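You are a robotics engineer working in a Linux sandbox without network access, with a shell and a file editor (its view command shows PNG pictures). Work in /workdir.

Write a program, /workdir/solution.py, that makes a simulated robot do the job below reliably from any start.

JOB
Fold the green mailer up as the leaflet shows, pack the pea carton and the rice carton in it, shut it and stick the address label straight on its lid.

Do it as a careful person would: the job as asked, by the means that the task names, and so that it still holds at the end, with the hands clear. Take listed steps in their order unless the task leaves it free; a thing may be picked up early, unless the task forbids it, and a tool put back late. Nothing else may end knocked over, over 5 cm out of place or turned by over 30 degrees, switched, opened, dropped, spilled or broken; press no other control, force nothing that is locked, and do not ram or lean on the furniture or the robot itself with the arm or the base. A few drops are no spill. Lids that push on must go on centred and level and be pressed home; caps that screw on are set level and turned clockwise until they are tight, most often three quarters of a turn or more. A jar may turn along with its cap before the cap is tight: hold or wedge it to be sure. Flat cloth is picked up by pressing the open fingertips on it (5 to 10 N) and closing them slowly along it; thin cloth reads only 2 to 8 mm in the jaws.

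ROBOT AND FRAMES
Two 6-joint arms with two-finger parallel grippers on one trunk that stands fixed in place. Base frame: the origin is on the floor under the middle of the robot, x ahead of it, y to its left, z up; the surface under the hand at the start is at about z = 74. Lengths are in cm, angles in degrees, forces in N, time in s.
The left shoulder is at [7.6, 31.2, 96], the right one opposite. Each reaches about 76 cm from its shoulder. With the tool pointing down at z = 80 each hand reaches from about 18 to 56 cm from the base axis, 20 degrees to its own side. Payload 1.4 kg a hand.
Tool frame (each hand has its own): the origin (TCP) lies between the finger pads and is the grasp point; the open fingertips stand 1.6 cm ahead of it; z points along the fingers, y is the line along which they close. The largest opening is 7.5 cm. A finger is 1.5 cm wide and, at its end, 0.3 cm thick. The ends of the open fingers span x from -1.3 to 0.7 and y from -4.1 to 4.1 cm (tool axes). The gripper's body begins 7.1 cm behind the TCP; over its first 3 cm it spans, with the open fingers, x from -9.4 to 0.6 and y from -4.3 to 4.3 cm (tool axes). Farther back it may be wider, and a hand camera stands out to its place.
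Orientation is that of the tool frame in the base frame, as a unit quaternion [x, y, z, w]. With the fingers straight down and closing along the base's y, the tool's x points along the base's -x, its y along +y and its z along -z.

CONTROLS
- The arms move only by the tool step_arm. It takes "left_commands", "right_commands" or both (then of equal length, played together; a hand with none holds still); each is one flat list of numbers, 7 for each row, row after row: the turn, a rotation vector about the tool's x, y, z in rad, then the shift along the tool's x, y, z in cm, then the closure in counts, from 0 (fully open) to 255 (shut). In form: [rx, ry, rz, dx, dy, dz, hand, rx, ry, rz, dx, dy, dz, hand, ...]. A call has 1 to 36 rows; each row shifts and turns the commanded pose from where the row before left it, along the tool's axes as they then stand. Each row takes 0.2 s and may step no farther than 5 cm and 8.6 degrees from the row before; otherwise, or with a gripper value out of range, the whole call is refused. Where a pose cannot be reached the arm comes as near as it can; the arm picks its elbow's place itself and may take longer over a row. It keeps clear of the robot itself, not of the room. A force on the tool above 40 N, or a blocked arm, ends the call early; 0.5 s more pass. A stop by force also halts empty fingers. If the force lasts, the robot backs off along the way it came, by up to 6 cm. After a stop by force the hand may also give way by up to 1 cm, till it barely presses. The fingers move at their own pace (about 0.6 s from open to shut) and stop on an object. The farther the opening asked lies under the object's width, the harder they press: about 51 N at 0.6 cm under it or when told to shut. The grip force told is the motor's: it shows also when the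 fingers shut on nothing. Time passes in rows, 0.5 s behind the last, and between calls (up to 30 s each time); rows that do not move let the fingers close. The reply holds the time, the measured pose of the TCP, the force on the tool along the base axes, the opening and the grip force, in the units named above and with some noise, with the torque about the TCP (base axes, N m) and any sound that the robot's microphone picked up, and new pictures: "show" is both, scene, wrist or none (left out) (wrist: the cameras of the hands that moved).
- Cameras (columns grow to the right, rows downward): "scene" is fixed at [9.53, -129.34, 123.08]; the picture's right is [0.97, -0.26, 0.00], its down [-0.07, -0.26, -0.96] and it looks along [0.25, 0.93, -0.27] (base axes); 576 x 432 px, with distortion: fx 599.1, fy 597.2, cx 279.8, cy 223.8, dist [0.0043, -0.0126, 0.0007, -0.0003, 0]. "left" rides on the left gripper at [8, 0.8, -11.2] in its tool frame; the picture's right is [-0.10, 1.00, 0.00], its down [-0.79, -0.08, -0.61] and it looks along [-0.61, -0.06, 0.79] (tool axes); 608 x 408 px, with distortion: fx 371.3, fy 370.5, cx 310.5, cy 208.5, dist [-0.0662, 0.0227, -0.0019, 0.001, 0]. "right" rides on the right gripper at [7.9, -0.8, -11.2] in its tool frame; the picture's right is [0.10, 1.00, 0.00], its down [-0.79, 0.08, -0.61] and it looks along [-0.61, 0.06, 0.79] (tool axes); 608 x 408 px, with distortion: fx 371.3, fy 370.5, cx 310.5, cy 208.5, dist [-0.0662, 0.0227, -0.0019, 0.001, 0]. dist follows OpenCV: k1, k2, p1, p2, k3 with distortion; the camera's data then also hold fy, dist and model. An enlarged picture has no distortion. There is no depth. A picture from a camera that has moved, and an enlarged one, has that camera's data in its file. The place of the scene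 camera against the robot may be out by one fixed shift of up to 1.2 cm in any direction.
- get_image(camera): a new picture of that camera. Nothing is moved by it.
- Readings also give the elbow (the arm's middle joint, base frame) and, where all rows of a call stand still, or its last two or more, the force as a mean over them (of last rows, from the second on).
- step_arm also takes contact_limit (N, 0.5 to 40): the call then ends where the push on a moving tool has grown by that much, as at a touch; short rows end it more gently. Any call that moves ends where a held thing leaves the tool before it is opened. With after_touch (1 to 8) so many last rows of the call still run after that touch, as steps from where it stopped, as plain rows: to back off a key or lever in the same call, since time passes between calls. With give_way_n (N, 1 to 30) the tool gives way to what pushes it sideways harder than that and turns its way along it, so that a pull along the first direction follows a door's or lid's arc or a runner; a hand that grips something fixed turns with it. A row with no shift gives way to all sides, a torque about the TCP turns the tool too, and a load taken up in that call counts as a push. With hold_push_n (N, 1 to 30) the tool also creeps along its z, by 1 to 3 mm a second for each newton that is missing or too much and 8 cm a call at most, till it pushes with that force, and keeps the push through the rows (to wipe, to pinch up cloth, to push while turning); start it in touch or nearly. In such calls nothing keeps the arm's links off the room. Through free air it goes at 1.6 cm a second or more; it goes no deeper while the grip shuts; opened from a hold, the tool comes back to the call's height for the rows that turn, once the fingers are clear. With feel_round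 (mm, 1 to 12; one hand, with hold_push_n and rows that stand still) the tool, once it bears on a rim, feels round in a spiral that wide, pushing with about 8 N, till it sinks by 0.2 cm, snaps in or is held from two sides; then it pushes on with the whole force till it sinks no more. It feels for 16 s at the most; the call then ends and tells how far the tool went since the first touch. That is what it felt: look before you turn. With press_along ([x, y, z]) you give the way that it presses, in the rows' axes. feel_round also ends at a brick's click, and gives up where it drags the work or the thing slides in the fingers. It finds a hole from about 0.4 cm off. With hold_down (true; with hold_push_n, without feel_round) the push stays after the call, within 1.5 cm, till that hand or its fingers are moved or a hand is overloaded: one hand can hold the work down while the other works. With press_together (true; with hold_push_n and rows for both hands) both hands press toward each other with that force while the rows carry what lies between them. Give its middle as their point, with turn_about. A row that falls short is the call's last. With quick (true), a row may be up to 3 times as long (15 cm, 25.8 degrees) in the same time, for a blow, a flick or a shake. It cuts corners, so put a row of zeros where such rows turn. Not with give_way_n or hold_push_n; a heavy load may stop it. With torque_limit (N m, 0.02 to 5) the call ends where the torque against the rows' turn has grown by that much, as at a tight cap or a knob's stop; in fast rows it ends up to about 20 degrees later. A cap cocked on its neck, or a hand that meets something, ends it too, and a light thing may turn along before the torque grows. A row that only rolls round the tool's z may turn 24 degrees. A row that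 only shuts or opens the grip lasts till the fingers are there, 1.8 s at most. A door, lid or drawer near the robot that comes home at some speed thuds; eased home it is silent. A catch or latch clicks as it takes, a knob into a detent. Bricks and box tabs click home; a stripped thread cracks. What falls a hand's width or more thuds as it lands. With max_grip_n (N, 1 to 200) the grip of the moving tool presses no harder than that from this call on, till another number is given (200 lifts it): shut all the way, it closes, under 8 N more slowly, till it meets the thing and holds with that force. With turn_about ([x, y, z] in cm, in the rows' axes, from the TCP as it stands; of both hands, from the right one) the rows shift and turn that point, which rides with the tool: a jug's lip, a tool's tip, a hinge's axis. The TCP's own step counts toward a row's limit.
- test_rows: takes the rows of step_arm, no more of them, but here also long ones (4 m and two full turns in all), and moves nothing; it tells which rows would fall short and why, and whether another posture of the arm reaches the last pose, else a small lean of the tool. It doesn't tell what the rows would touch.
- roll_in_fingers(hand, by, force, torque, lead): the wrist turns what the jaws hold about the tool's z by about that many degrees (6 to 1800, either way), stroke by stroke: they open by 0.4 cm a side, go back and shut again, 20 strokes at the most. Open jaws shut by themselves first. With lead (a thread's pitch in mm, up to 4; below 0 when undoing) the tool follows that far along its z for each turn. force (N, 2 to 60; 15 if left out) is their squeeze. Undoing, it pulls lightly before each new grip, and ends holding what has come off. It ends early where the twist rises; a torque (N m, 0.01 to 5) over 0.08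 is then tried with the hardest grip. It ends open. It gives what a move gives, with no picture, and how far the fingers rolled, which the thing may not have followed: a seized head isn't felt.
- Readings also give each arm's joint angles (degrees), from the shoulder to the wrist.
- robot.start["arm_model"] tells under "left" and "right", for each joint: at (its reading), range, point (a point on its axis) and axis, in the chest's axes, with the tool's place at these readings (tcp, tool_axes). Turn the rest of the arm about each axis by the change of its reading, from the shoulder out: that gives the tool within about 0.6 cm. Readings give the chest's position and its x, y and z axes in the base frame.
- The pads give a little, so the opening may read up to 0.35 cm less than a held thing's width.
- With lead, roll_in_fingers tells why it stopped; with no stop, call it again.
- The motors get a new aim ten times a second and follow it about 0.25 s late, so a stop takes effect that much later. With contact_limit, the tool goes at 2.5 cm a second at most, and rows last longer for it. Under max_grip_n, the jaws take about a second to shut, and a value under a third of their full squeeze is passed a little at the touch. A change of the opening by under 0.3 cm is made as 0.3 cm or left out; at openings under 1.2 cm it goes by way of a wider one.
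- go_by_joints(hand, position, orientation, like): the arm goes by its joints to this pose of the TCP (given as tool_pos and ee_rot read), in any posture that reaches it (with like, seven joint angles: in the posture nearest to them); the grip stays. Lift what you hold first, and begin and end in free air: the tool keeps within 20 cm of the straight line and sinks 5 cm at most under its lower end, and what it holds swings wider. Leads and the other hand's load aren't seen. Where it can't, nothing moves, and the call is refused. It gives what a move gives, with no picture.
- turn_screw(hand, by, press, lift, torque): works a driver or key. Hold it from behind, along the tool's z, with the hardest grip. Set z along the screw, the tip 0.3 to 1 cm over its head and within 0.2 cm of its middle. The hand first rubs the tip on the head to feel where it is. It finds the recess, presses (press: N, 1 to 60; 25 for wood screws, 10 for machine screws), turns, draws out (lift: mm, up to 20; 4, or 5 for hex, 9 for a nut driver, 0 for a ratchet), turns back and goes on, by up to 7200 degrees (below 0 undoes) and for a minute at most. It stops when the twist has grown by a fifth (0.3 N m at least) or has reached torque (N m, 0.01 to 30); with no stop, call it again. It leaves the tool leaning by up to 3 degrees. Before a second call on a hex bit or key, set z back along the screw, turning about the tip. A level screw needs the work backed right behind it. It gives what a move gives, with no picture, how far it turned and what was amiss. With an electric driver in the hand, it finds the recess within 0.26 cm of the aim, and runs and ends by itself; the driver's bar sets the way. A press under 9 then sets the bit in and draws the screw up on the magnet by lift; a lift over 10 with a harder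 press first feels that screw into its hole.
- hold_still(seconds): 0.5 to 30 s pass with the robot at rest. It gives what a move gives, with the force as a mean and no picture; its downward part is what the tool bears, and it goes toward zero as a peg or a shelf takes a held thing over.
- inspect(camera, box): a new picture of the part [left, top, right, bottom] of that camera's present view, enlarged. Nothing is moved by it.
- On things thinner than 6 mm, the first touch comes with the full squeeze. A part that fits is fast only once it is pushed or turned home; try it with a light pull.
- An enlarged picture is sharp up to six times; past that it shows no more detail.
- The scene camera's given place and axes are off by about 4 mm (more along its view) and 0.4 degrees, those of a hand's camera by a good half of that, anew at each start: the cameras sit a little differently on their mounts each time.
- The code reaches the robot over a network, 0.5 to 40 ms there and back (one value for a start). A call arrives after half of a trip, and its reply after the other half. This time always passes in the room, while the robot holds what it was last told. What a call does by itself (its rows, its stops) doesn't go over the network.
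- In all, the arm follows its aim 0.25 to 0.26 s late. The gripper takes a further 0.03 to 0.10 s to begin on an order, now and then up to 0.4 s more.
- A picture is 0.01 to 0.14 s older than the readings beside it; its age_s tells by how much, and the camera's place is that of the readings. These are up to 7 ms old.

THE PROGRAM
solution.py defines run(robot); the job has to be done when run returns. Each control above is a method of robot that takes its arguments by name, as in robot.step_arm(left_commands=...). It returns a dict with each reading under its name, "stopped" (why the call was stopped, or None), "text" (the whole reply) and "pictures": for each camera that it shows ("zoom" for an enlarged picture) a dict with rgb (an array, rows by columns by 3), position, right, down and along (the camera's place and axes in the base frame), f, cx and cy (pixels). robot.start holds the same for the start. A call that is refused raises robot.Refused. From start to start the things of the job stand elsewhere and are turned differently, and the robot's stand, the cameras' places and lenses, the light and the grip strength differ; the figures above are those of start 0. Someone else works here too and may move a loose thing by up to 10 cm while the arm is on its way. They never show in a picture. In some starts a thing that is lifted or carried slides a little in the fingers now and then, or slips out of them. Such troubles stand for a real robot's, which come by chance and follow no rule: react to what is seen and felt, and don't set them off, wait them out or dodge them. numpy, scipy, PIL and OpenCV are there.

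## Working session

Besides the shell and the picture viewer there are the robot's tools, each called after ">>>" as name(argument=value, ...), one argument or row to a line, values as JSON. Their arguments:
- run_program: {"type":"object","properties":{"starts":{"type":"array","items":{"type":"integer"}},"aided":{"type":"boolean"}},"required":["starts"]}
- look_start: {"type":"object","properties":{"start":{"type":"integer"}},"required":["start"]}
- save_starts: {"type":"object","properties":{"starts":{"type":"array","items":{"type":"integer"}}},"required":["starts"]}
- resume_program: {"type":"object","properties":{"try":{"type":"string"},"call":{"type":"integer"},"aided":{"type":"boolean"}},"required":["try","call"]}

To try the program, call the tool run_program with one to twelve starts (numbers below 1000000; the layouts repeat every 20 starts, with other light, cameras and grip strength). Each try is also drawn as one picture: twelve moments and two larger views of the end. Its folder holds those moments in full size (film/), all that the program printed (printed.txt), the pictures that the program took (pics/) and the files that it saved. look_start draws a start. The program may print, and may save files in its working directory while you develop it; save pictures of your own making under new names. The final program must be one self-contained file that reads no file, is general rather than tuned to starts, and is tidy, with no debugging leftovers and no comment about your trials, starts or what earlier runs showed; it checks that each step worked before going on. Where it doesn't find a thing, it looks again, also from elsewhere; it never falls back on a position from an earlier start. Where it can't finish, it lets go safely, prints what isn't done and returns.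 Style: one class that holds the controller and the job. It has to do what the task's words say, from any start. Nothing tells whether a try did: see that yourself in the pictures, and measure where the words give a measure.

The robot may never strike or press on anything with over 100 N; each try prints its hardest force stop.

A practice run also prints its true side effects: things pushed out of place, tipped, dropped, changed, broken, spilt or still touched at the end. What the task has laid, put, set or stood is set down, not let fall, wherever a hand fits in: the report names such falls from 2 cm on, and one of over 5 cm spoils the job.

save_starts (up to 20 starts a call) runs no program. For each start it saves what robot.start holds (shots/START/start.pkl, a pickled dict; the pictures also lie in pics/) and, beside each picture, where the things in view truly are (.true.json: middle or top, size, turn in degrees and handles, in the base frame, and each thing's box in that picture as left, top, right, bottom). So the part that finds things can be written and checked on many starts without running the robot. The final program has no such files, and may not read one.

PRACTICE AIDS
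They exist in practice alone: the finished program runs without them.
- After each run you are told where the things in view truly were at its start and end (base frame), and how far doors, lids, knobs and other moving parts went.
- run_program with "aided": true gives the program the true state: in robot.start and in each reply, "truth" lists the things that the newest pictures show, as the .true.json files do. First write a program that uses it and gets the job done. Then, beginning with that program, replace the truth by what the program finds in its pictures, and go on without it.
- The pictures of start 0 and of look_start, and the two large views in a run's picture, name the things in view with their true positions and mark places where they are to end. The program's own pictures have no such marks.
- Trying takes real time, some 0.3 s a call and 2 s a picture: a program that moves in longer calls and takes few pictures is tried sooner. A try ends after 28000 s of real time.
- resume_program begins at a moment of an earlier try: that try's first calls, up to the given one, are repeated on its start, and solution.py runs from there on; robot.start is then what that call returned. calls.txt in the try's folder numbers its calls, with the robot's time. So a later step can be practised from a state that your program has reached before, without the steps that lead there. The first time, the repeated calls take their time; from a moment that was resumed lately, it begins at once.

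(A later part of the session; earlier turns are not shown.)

>>> run_program(
  starts=[9],
  aided=true,
)

```text
start 9: the program ran to its end; ended at 64 s after 51 calls; force stops 2, the hardest at 41 N; side effects: none; picture: runs/028_start9/film.png
truly, at the start (base frame, cm): green mailer middle [36.7, -9.1, 74.1], turned -88.0 degrees; pea carton middle [38.0, 37.3, 76.3], turned 162.0 degrees; green mailer inside top [37.1, -9.1, 74.3], turned -88.0 degrees; rice carton middle [34.1, 27.0, 76.3], turned 155.0 degrees; address label middle [34.0, -52.8, 82.4], turned -65.0 degrees; green mailer left inner wall middle [36.0, 9.8, 74.1], turned to 0.0 degrees (shut 90.0, open 0.0); green mailer left wall top middle [36.1, 6.9, 74.1], turned to 0.0 degrees (shut 90.0, open 0.0); green mailer left front ear middle [27.6, 3.3, 74.1], turned to -0.0 degrees (shut 90.0, open 0.0); green mailer left outer wall middle [36.2, 3.9, 74.1], turned to 0.0 degrees (shut 90.0, open 0.0); green mailer front wall middle [27.9, -9.4, 74.1], turned to 0.0 degrees (shut 90.0, open 0.0); green mailer right front ear middle [28.4, -22.1, 74.1], turned to -0.0 degrees (shut 90.0, open 0.0); green mailer left back ear middle [44.9, 3.9, 74.1], turned to 0.0 degrees (shut 90.0, open 0.0); green mailer right outer wall middle [37.1, -22.1, 74.1], turned to 0.0 degrees (shut 90.0, open 0.0); green mailer right wall top middle [37.2, -25.1, 74.1], turned to 0.0 degrees (shut 90.0, open 0.0); parcel goods board middle [36.1, 32.2, 75.9], turned 159.0 degrees; green mailer right inner wall middle [37.3, -28.0, 74.1], turned to 0.0 degrees (shut 90.0, open 0.0)
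truly, at the end (base frame, cm): green mailer middle [46.7, -7.9, 74.2], turned -81.0 degrees; pea carton middle [38.0, 37.3, 76.3], turned 162.0 degrees; green mailer inside top [47.1, -7.9, 74.3], turned -81.0 degrees; rice carton middle [34.1, 27.0, 76.3], turned 155.0 degrees; address label middle [34.0, -52.8, 82.4], turned -65.0 degrees; green mailer front wall middle [38.0, -9.3, 74.2], turned to -0.0 degrees (shut 90.0, open 0.0); green mailer right front ear middle [40.0, -21.8, 74.2], turned to 0.2 degrees (shut 90.0, open 0.0); green mailer back wall middle [55.4, -6.6, 74.2], turned to -0.0 degrees (shut 90.0, open 0.0); green mailer left outer wall middle [44.7, 4.9, 74.2], turned to -0.0 degrees (shut 90.0, open 0.0); green mailer left front ear middle [36.1, 3.3, 74.2], turned to 0.0 degrees (shut 90.0, open 0.0); green mailer right outer wall middle [48.7, -20.8, 74.2], turned to 0.0 degrees (shut 90.0, open 0.0); green mailer left wall top middle [44.2, 7.9, 74.2], turned to 0.1 degrees (shut 90.0, open 0.0); green mailer left back ear middle [53.3, 5.9, 74.2], turned to 0.0 degrees (shut 90.0, open 0.0); green mailer right wall top middle [49.1, -23.7, 74.2], turned to 0.0 degrees (shut 90.0, open 0.0); green mailer right back ear middle [57.2, -19.2, 74.2], turned to 0.0 degrees (shut 90.0, open 0.0); green mailer left inner wall middle [43.8, 10.8, 74.2], turned to 0.0 degrees (shut 90.0, open 0.0)
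truly, parts that move: green mailer left inner wall turns from 90 (shut) to 0 (open) degrees: 0 at the start, 0 to 0 on the way, 0 at the end; green mailer left wall top turns from 90 (shut) to 0 (open) degrees: 0 at the start, 0 to 0.1 on the way, 0.1 at the end; green mailer left front ear turns from 90 (shut) to 0 (open) degrees: -0 at the start, -0 to -0 on the way, 0 at the end; green mailer left outer wall turns from 90 (shut) to 0 (open) degrees: 0 at the start, 0 to 0.3 on the way, -0 at the end; green mailer front wall turns from 90 (shut) to 0 (open) degrees: 0 at the start, -0.1 to 0.9 on the way, -0 at the end; green mailer right front ear turns from 90 (shut) to 0 (open) degrees: -0 at the start, -0 to 0.2 on the way, 0.2 at the end; green mailer left back ear turns from 90 (shut) to 0 (open) degrees: 0 at the start, 0 to 0 on the way, 0 at the end; green mailer right outer wall turns from 90 (shut) to 0 (open) degrees: 0 at the start, 0 to 0.1 on the way, 0 at the end
ar as the arm can: row 1 (row 1: the arm would meet the other arm; short by 0.4 cm and 1.0 degrees)']
STOP None
      R[-8.3 -3.4  0.4] F[-4 -1  5] w4.00 t[-1  1]
[26] -8 0 8  | 39.5 -9.1 5.0 
     z 74.1
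   !! ['right hand out of reach, approached as far as the arm can: row 7 (row 7: the arm would meet the other arm; short by 1.9 cm and 3.0 degrees)']
STOP None
-3 0 8 R[-9.5 -3.5  0.4] F[-7 -3  9] w4.03 t[2 1]
   !! ['right hand out of reach, approached as far as the arm can: row 1 (row 1: the arm would meet the other arm; short by 0.6 cm and 1.0 degrees)']
STOP None
      R[-9.4 -3.5  0.4] F[-7 -1  7] w4.03 t[2 1]
[30] -3 0 8  | 40.3 -8.9 5.0 
     z 74.1
   !! ['right hand out of reach, approached as far as the arm can: row 7 (row 7: the arm would meet the other arm; short by 1.0 cm and 2.0 degrees)']
STOP None
2 0 8 R[-4.7 -1.4  0.7] F[-3 -2  2] w4.00 t[17  6]
   !! ['right hand out of reach, approached as far as the arm can: row 1 (row 1: the arm would meet the other arm; short by 0.3 cm and 0.0 degrees)']
STOP None
      R[-4.7 -1.4  0.7] F[-3 -1  3] w4.00 t[17  6]
[34] 2 0 8  | 40.9 -8.6 5.0 
     z 74.2
7 0 8 R[-5.2 -2.2  1.2] F[1 1 1] w4.00 t[20  3]
      R[-5.4 -2.4  2.4] F[ 0  0 -2] w4.00 t[19  2]
[38] 7 0 8  | 41.1 -9.0 7.0 
     z 74.2
   !! ['right hand out of reach, approached as far as the arm can: row 9 (row 9: the arm would meet the other arm; short by 1.2 cm and 2.0 degrees)']
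STOP None
0 8 5 R[-8.1 -3.4  0.1] F[-2  1  2] w4.00 t[7 9]
   !! ['right hand out of reach, approached as far as the arm can: row 2 (row 2: the arm would meet the other arm; short by 0.3 cm and 0.0 degrees)']
STOP None
      R[-8.1 -3.4  0.1] F[-3  0  1] w4.00 t[7 9]
[42] 0 8 5  | 44.0 -8.4 9.0 
     z 74.2
   !! ['right hand out of reach, approached as far as the arm can: row 2 (row 2: the arm would meet the other arm; short by 0.9 cm and 4.0 degrees)']
STOP None
0 -8 5 R[-13.3  -2.9   1.4] F[-2 -1  1] w4.00 t[3 2]
   !! ['right hand out of reach, approached as far as the arm can: row 1 (row 1: the arm would meet the other arm; short by 0.7 cm and 1.0 degrees)']
STOP None
      R[-13.3  -2.9   1.4] F[-2 -2  1] w4.00 t[3 2]
[46] 0 -8 5  | 44.0 -8.4 9.0 
     z 74.2
   !! ['right hand out of reach, approached as far as the arm can: row 1 (row 1: the arm would meet the other arm; short by 0.7 cm and 4.0 degrees)']
STOP None
0 20 5 R[-8.3 -3.9  0.1] F[-2  0  1] w4.00 t[ 6 20]
      R[-7.2 -3.6  1.9] F[ 3  1 -3] w4.00 t[ 8 21]
[50] 0 20 5  | 46.8 -7.9 9.0 
     z 74.2
```

```bash
cd /workdir; ls; ls runs | tail -8; cat runs/028_start9/printed.txt | head -80
```

```text
pics
runs
shots
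solution.py
start0
tools
023_start9
024_start3
024_start9
025_start9
026_start3
026_start9
027_start9
028_start9
   !! ['right hand out of reach, approached as far as the arm can: row 9 (row 9: the arm would meet the other arm; short by 0.7 cm and 1.0 degrees)']
STOP None
-8 0 4 R[-12.6  -4.2   1. ] F[-6  2 12] w3.92 t[-9 -1]
   !! ['right hand out of reach, approached as far as the arm can: row 1 (row 1: the arm would meet the other arm; short by 0.5 cm and 1.0 degrees)']
STOP None
      R[-12.6  -4.2   1. ] F[-6  1 11] w3.92 t[-9 -1]
[6] -8 0 4  | 36.7 -9.1 2.0 
     z 74.1
   !! ['right hand out of reach, approached as far as the arm can: row 1 (row 1: the arm would meet the other arm; short by 0.4 cm and 0.0 degrees)']
STOP None
   !! ['right hand out of reach, approached as far as the arm can: row 8 (row 8: the arm would meet the other arm; short by 1.0 cm and 2.0 degrees)']
STOP None
-3 0 4 R[-12.4  -4.2   0.6] F[-16   1  22] w3.89 t[-4 -1]
   !! ['right hand out of reach, approached as far as the arm can: row 1 (row 1: the arm would meet the other arm; short by 0.4 cm and 1.0 degrees)']
STOP None
      R[-12.4  -4.1   0.6] F[-17   0  20] w3.89 t[-4 -1]
[10] -3 0 4  | 36.7 -9.1 2.0 
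     z 74.1
STOP stopped in row 6 (right hand): the force on the tool passed its limit at 41 N (the readings are from after the stop); the commanded pose is now the measured one
2 0 4 R[-13.5  -4.6   0.5] F[-1  1  1] w4.00 t[ 0 -1]
      R[-8.2 -2.9  1.2] F[-2 -2  0] w4.00 t[9 2]
[14] 2 0 4  | 36.7 -9.2 2.0 
     z 74.1
STOP stopped in row 5 (right hand): the force on the tool passed its limit at 40 N (the readings are from after the stop); the commanded pose is now the measured one
7 0 4 R[-11.4  -3.4   0.2] F[1 1 0] w4.00 t[9 2]
      R[-9.1 -3.2  1.7] F[ 2  1 -2] w4.00 t[12  1]
[18] 7 0 4  | 36.7 -9.2 2.0 
     z 74.2
15 0 4 R[-9.6 -3.2  0.4] F[-1 -2  3] w4.00 t[19  1]
      R[-9.2 -3.1  1.9] F[ 1  1 -2] w4.00 t[20  1]
[22] 15 0 4  | 38.0 -9.4 4.0 
     z 74.2
   !! ['right hand out of reach, approached as far as the arm can: row 11 (row 11: the arm would meet the other arm; short by 2.2 cm and 4.0 degrees)']
STOP None
-8 0 8 R[-8.3 -3.4  0.4] F[-3 -2  5] w4.00 t[-1  1]
   !! ['right hand out of reach, approached as far as the arm can: row 1 (row 1: the arm would meet the other arm; short by 0.4 cm and 1.0 degrees)']
STOP None
      R[-8.3 -3.4  0.4] F[-4 -1  5] w4.00 t[-1  1]
[26] -8 0 8  | 39.5 -9.1 5.0 
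     z 74.1
   !! ['right hand out of reach, approached as far as the arm can: row 7 (row 7: the arm would meet the other arm; short by 1.9 cm and 3.0 degrees)']
STOP None
-3 0 8 R[-9.5 -3.5  0.4] F[-7 -3  9] w4.03 t[2 1]
   !! ['right hand out of reach, approached as far as the arm can: row 1 (row 1: the arm would meet the other arm; short by 0.6 cm and 1.0 degrees)']
STOP None
      R[-9.4 -3.5  0.4] F[-7 -1  7] w4.03 t[2 1]
[30] -3 0 8  | 40.3 -8.9 5.0 
     z 74.1
   !! ['right hand out of reach, approached as far as the arm can: row 7 (row 7: the arm would meet the other arm; short by 1.0 cm and 2.0 degrees)']
STOP None
2 0 8 R[-4.7 -1.4  0.7] F[-3 -2  2] w4.00 t[17  6]
   !! ['right hand out of reach, approached as far as the arm can: row 1 (row 1: the arm would meet the other arm; short by 0.3 cm and 0.0 degrees)']
STOP None
      R[-4.7 -1.4  0.7] F[-3 -1  3] w4.00 t[17  6]
[34] 2 0 8  | 40.9 -8.6 5.0 
     z 74.2
7 0 8 R[-5.2 -2.2  1.2] F[1 1 1] w4.00 t[20  3]
      R[-5.4 -2.4  2.4] F[ 0  0 -2] w4.00 t[19  2]
[38] 7 0 8  | 41.1 -9.0 7.0 
     z 74.2
   !! ['right hand out of reach, approached as far as the arm can: row 9 (row 9: the arm would meet the other arm; short by 1.2 cm and 2.0 degrees)']
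STOP None
0 8 5 R[-8.1 -3.4  0.1] F[-2  1  2] w4.00 t[7 9]
   !! ['right hand out of reach, approached as far as the arm can: row 2 (row 2: the arm would meet the other arm; short by 0.3 cm and 0.0 degrees)']
STOP None
      R[-8.1 -3.4  0.1] F[-3  0  1] w4.00 t[7 9]
[42] 0 8 5  | 44.0 -8.4 9.0 
     z 74.2
   !! ['right hand out of reach, approached as far as the arm can: row 2 (row 2: the arm would meet the other arm; short by 0.9 cm and 4.0 degrees)']
STOP None
0 -8 5 R[-13.3  -2.9   1.4] F[-2 -1  1] w4.00 t[3 2]
   !! ['right hand out of reach, approached as far as the arm can: row 1 (row 1: the arm would meet the other arm; short by 0.7 cm and 1.0 degrees)']
STOP None
      R[-13.3  -2.9   1.4] F[-2 -2  1] w4.00 t[3 2]
[46] 0 -8 5  | 44.0 -8.4 9.0 
     z 74.2
   !! ['right hand out of reach, approached as far as the arm can: row 1 (row 1: the arm would meet the other arm; short by 0.7 cm and 4.0 degrees)']
STOP None
0 20 5 R[-8.3 -3.9  0.1] F[-2  0  1] w4.00 t[ 6 20]
      R[-7.2 -3.6  1.9] F[ 3  1 -3] w4.00 t[ 8 21]
```

```bash
cd /workdir; cat tools/lib2.py; cat tools/mk.sh; sed -n '/^def run/,$p' solution.py
```

```text
import json, pickle, time
import numpy as np, cv2
from scipy.spatial.transform import Rotation as Rot
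np.set_printoptions(precision=1, suppress=True, linewidth=160)
DOWN=np.diag([-1.,1,-1]); MIR=np.diag([1.,-1,1])
def rz(a): return Rot.from_euler('z',a,degrees=True).as_matrix()
def ry(a): return Rot.from_euler('y',a,degrees=True).as_matrix()
def rx(a): return Rot.from_euler('x',a,degrees=True).as_matrix()
def sind(a): return np.sin(np.radians(a))
def cosd(a): return np.cos(np.radians(a))
def rot(axis,a):
    x,y,z=axis; c,s=np.cos(a),np.sin(a); C=1-c
    return np.array([[c+x*x*C,x*y*C-z*s,x*z*C+y*s],[y*x*C+z*s,c+y*y*C,y*z*C-x*s],[z*x*C-y*s,z*y*C+x*s,c+z*z*C]])
def logm(R):
    w=0.5*np.array([R[2,1]-R[1,2],R[0,2]-R[2,0],R[1,0]-R[0,1]]); s=np.linalg.norm(w); c=(np.trace(R)-1)/2
    if s<1e-7: return w if c>0 else Rot.from_matrix(R).as_rotvec()
    return w*np.arctan2(s,c)/s
class Arm:
    def __init__(s,start,h):
        m=start['arm_model'][h]; k=[0,1,3,4,5,6]; s.k=k
        c=np.array(start['chest position'])
        s.q0=np.radians(np.array(m['at'])[k]); s.rng=np.radians(np.array(m['range'])[k])
        s.pt=np.array(m['point'])[k]+c; s.ax=np.array(m['axis'])[k]; s.ax/=np.linalg.norm(s.ax,axis=1)[:,None]
        s.tcp=np.array(m['tcp'])+c; s.R0=Rot.from_matrix(np.array(m['tool_axes']).T).as_matrix()
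    def fk(s,q):
        R=np.eye(3); t=np.zeros(3); P=np.zeros((6,3)); A=np.zeros((6,3))
        for i in range(6):
            P[i]=R@s.pt[i]+t; A[i]=R@s.ax[i]
            Ri=rot(s.ax[i],q[i]-s.q0[i]); t=t+R@(s.pt[i]-Ri@s.pt[i]); R=R@Ri
        return R@s.tcp+t,R@s.R0,P,A
    def ik(s,p,R,q,it=40):
        q=q.copy()
        for _ in range(it):
            p1,R1,P,A=s.fk(q)
            e=np.r_[p-p1,15*logm(R@R1.T)]
            if e@e<1e-4: break
            J=np.vstack([np.cross(A,p1-P).T,15*A.T])
            dq=np.linalg.solve(J.T@J+1.0*np.eye(6),J.T@e)
            q=q+dq*min(1,0.4/np.abs(dq).max())
            q[2]=np.clip(q[2],-0.1,3.1)
        mar=np.degrees(np.minimum(q-s.rng[:,0],s.rng[:,1]-q))
        return q,np.sqrt(e@e),mar
KQ=np.array([70,75,80,11,11,10.])
def H(fwd=0,inw=0,yaw=0): return ry(-fwd)@rx(inw)@rz(yaw)@DOWN
def P(q,R,w=0.,f=0,n=1,z=1.6,x=0.,F=(0,0,0)):
    """right-hand terms; f=+-1: point is on the pad of the finger at tool +-y"""
    return (np.array(q,float),R,w,np.array([x,f*w/2,z]),n,np.array(F,float))
HANDS=('left','right')
class C:
    def __init__(s,robot):
        s.robot=robot; s.r=robot.start if 'left_tool_pos' in robot.start else robot.hold_still(seconds=0.5)
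        s.cmd={h:s.pose(h) for h in HANDS}
        s.w={h:s.r[h+'_width'] for h in HANDS}; s.off={h:np.array([0,0,1.6]) for h in HANDS}
        s.arm={h:Arm(robot.start,h) for h in HANDS}; s.q={h:np.radians(np.array(s.r[h+'_joint angles'])[s.arm[h].k]) for h in HANDS}
        s.T={}; r=robot.get_image(camera='scene'); s.upd(r); s.scene=r['pictures']['scene']; s.snaps=[]; s.frame(); s.n=1
    def upd(s,r):
        for t in r.get('truth',[]) or []: s.T[t['name']]=t
    def pose(s,h): return np.array(s.r[h+'_tool_pos'],float), Rot.from_quat(s.r[h+'_ee_rot']).as_matrix()
    def shape(s,**a):
        if type(s.robot).__name__=='Dry': s.robot.ang.update(a)
    def frame(s):
        m=s.T['green mailer']; s.phi=m['yaw']+90; s.o=np.array([m['centre'][0],m['centre'][1],74.]); s.M=rz(s.phi)
    def W(s,u,v,z): return s.o+s.M@np.array([u,v,z],float)
    def world(s,h,wp):
        q,R,w,off,n,F=wp
        if h=='left': q=MIR@q; R=MIR@R@MIR; off=MIR@off; F=MIR@F
        R=s.M@R; s.off[h]=off; tip=s.W(*q); p=tip-R@off; a=s.arm[h]
        j=s.q[h]=a.ik(p,R,s.q[h],100)[0]; p0,R0,Pj,Aj=a.fk(j)
        if type(s.robot).__name__=='Dry': s.robot.want[h]=j
        dq=np.cross(Aj,tip-Pj)@(s.M@F)/100/KQ; dq[1]+=0.008
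        p1,R1,_,_=a.fk(j+dq)
        return p+p1-p0,R1@R0.T@R,w,n
    def go(s,left=(),right=(),step=3,turn=7,show='none',**kw):
        ways={h:[s.world(h,w) for w in v] for h,v in (('left',left),('right',right)) if v}
        rs={h:[] for h in ways}
        for i in range(max(len(v) for v in ways.values())):
            n=1; seg={}
            for h,v in ways.items():
                p1,R1,w,k=v[min(i,len(v)-1)]; p,R=s.cmd[h]
                rv=Rot.from_matrix(R.T@R1).as_rotvec(); seg[h]=(p1,R1,w,rv)
                n=int(max(n,k if i<len(v) else 1,np.ceil(np.linalg.norm(p1-p)/step),np.ceil(np.degrees(np.linalg.norm(rv))/turn)))
            for h,(p1,R1,w,rv) in seg.items():
                p,R=s.cmd[h]; d=(p1-p)/n; w0=s.w[h]
                for j in range(n):
                    rs[h].append(list(rv/n)+list(R.T@d)+[int(round(255*(1-np.clip(w0+(w-w0)*(j+1)/n,0,7.5)/7.5)))]); R=R@Rot.from_rotvec(rv/n).as_matrix()
                s.cmd[h]=(p1,R1); s.w[h]=w
        n=max(len(v) for v in rs.values())
        for i in range(0,n,36):
            a={h+'_commands':[float(x) for r in v[i:i+36] for x in r] for h,v in rs.items()}
            s.r=s.robot.step_arm(show=show if i+36>=n else 'none',**a,**kw); s.upd(s.r); s.n+=1
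            bad=[l for l in s.r['text'].split('\n') if any(k in l for k in ('reach','short','sound','heard','click','left the','thud'))]
            if bad: print('   !!',[b[:260] for b in bad])
            if s.r['stopped'] or any('reach' in b for b in bad):
                print('STOP',s.r['stopped']); s.cmd={h:s.pose(h) for h in s.cmd}; return False
        return True
    def where(s,h):
        p,R=s.pose(h); q=s.M.T@(p+R@s.off[h]-s.o)
        return MIR@q if h=='left' else q
    def tilt(s,h):
        z=s.M.T@s.pose(h)[1][:,2]; z=MIR@z if h=='left' else z
        return np.round(np.degrees([np.arctan2(z[0],-z[2]),np.arcsin(z[1])])).astype(int)
    def force(s,h):
        q=s.M.T@np.array(s.r[h+'_wrist_force']); return MIR@q if h=='left' else q
    def say(s,tag,*hs):
        if type(s.robot).__name__=='Dry': return
        print(tag,*[f"{h[0].upper()}{s.where(h)} F{np.round(s.force(h)).astype(int)} w{s.r[h+'_width']:.2f} t{s.tilt(h)}" for h in hs])
    def zoom(s,Pt,size):
        c=s.scene
        d=np.array(Pt)-c['position']; z=d@c['along']
        u=c['f']*(d@c['right'])/z+c['cx']; v=c['f']*(d@c['down'])/z+c['cy']; w=c['f']*size/z/2
        u=np.clip(u,w,576-w); v=np.clip(v,.75*w,432-.75*w)
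        r=s.robot.inspect(camera='scene',box=[int(max(0,u-w)),int(max(0,v-.75*w)),int(min(576,u+w)),int(min(432,v+.75*w))]); s.upd(r); s.n+=1
        return r['pictures']['zoom']['rgb']
    def ang(s,n): return s.T.get('green mailer '+n,{}).get('now',0)
    def angles(s):
        return ' '.join(''.join(w[0] for w in n[13:].split())+'='+str(round(t['now'])) for n,t in sorted(s.T.items()) if 'now' in t and abs(t['now'])>2.5)
    def snap(s,tag,cam='scene',q=(0,0,5),size=48,box=None):
        if type(s.robot).__name__=='Dry': return print('--',tag)
        if cam=='scene': im=s.zoom(s.W(*q),size)
        elif box: r=s.robot.inspect(camera=cam,box=list(box)); s.upd(r); im=r['pictures']['zoom']['rgb']; s.n+=1
        else: r=s.robot.get_image(camera=cam); s.upd(r); im=r['pictures'][cam]['rgb']; s.n+=1
        m=s.T['green mailer']
        print(f'[{s.n}]',tag,s.angles(),'|',*m['centre'][:2],m['yaw']+90,m['tilt'] or '')
        im=cv2.resize(im,(448,320),interpolation=cv2.INTER_AREA); im=(255*(im/255.)**0.75).astype('u1'); cv2.putText(im,tag,(5,20),0,0.7,(255,255,0),2)
        s.snaps.append(im); s.sheet()
    def sheet(s,name='sheet.png'):
        ims=list(s.snaps)[-12:]; cols=3 if len(ims)<=9 else 4
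        while len(ims)%cols: ims.append(ims[0]*0)
        cv2.imwrite(name,np.vstack([np.hstack(ims[i:i+cols]) for i in range(0,len(ims),cols)])[...,::-1])
#!/bin/bash
cat /workdir/tools/lib2.py - > /workdir/solution.py
def run(robot):
    c=C(robot); B=(330,125,450,205); RR=lambda t,i=0:H(t,i,90)
    RL=H(5,22,60); v=-4; hq=np.array((8.6,-1,0.3))
    c.go(left=[P(hq+(0,-5,12),RL),P(hq+(0,0,2),RL)],right=[P((-13,v-6,14),RR(0),3,1),P((-13,v,3),RR(10),3,1)])
    c.go(left=[P(hq,RL,n=3),P(hq,RL,F=(0,0,-12),n=5)])
    for t,i,N in ((-8,0,4),(-3,0,4),(2,0,4),(7,0,4),(15,0,4),(-8,0,8),(-3,0,8),(2,0,8),(7,0,8),(0,8,5),(0,-8,5),(0,20,5)):
        R=RR(t,i); c.frame(); x=0.6*np.sign(i)
        c.go(right=[P((-12.8,v,2),R,4,1,x=x),P((-12.5,v,0),R,4,1,n=3,F=(0,0,-1),x=x),P((-11.45,v,0),R,4,1,n=4,F=(N+2,0,-3),x=x),P((-11.45,v,0),R,4,1,n=2,F=(N,0,-2),x=x)]); c.say(f'{t} {i} {N}','right')
        c.go(right=[P((-11.4,v,1.5),R,4,1,n=8,F=(N,0,1.5),x=x)]); c.say('     ','right'); c.snap(f'{t} {i} {N}','right',box=B); print('     z',c.T['green mailer front wall']['centre'][2])
        c.go(right=[P((-11.45,v,0.6),R,4,1,n=3,x=x),P((-12.8,v,1),R,4,1,x=x)])
```

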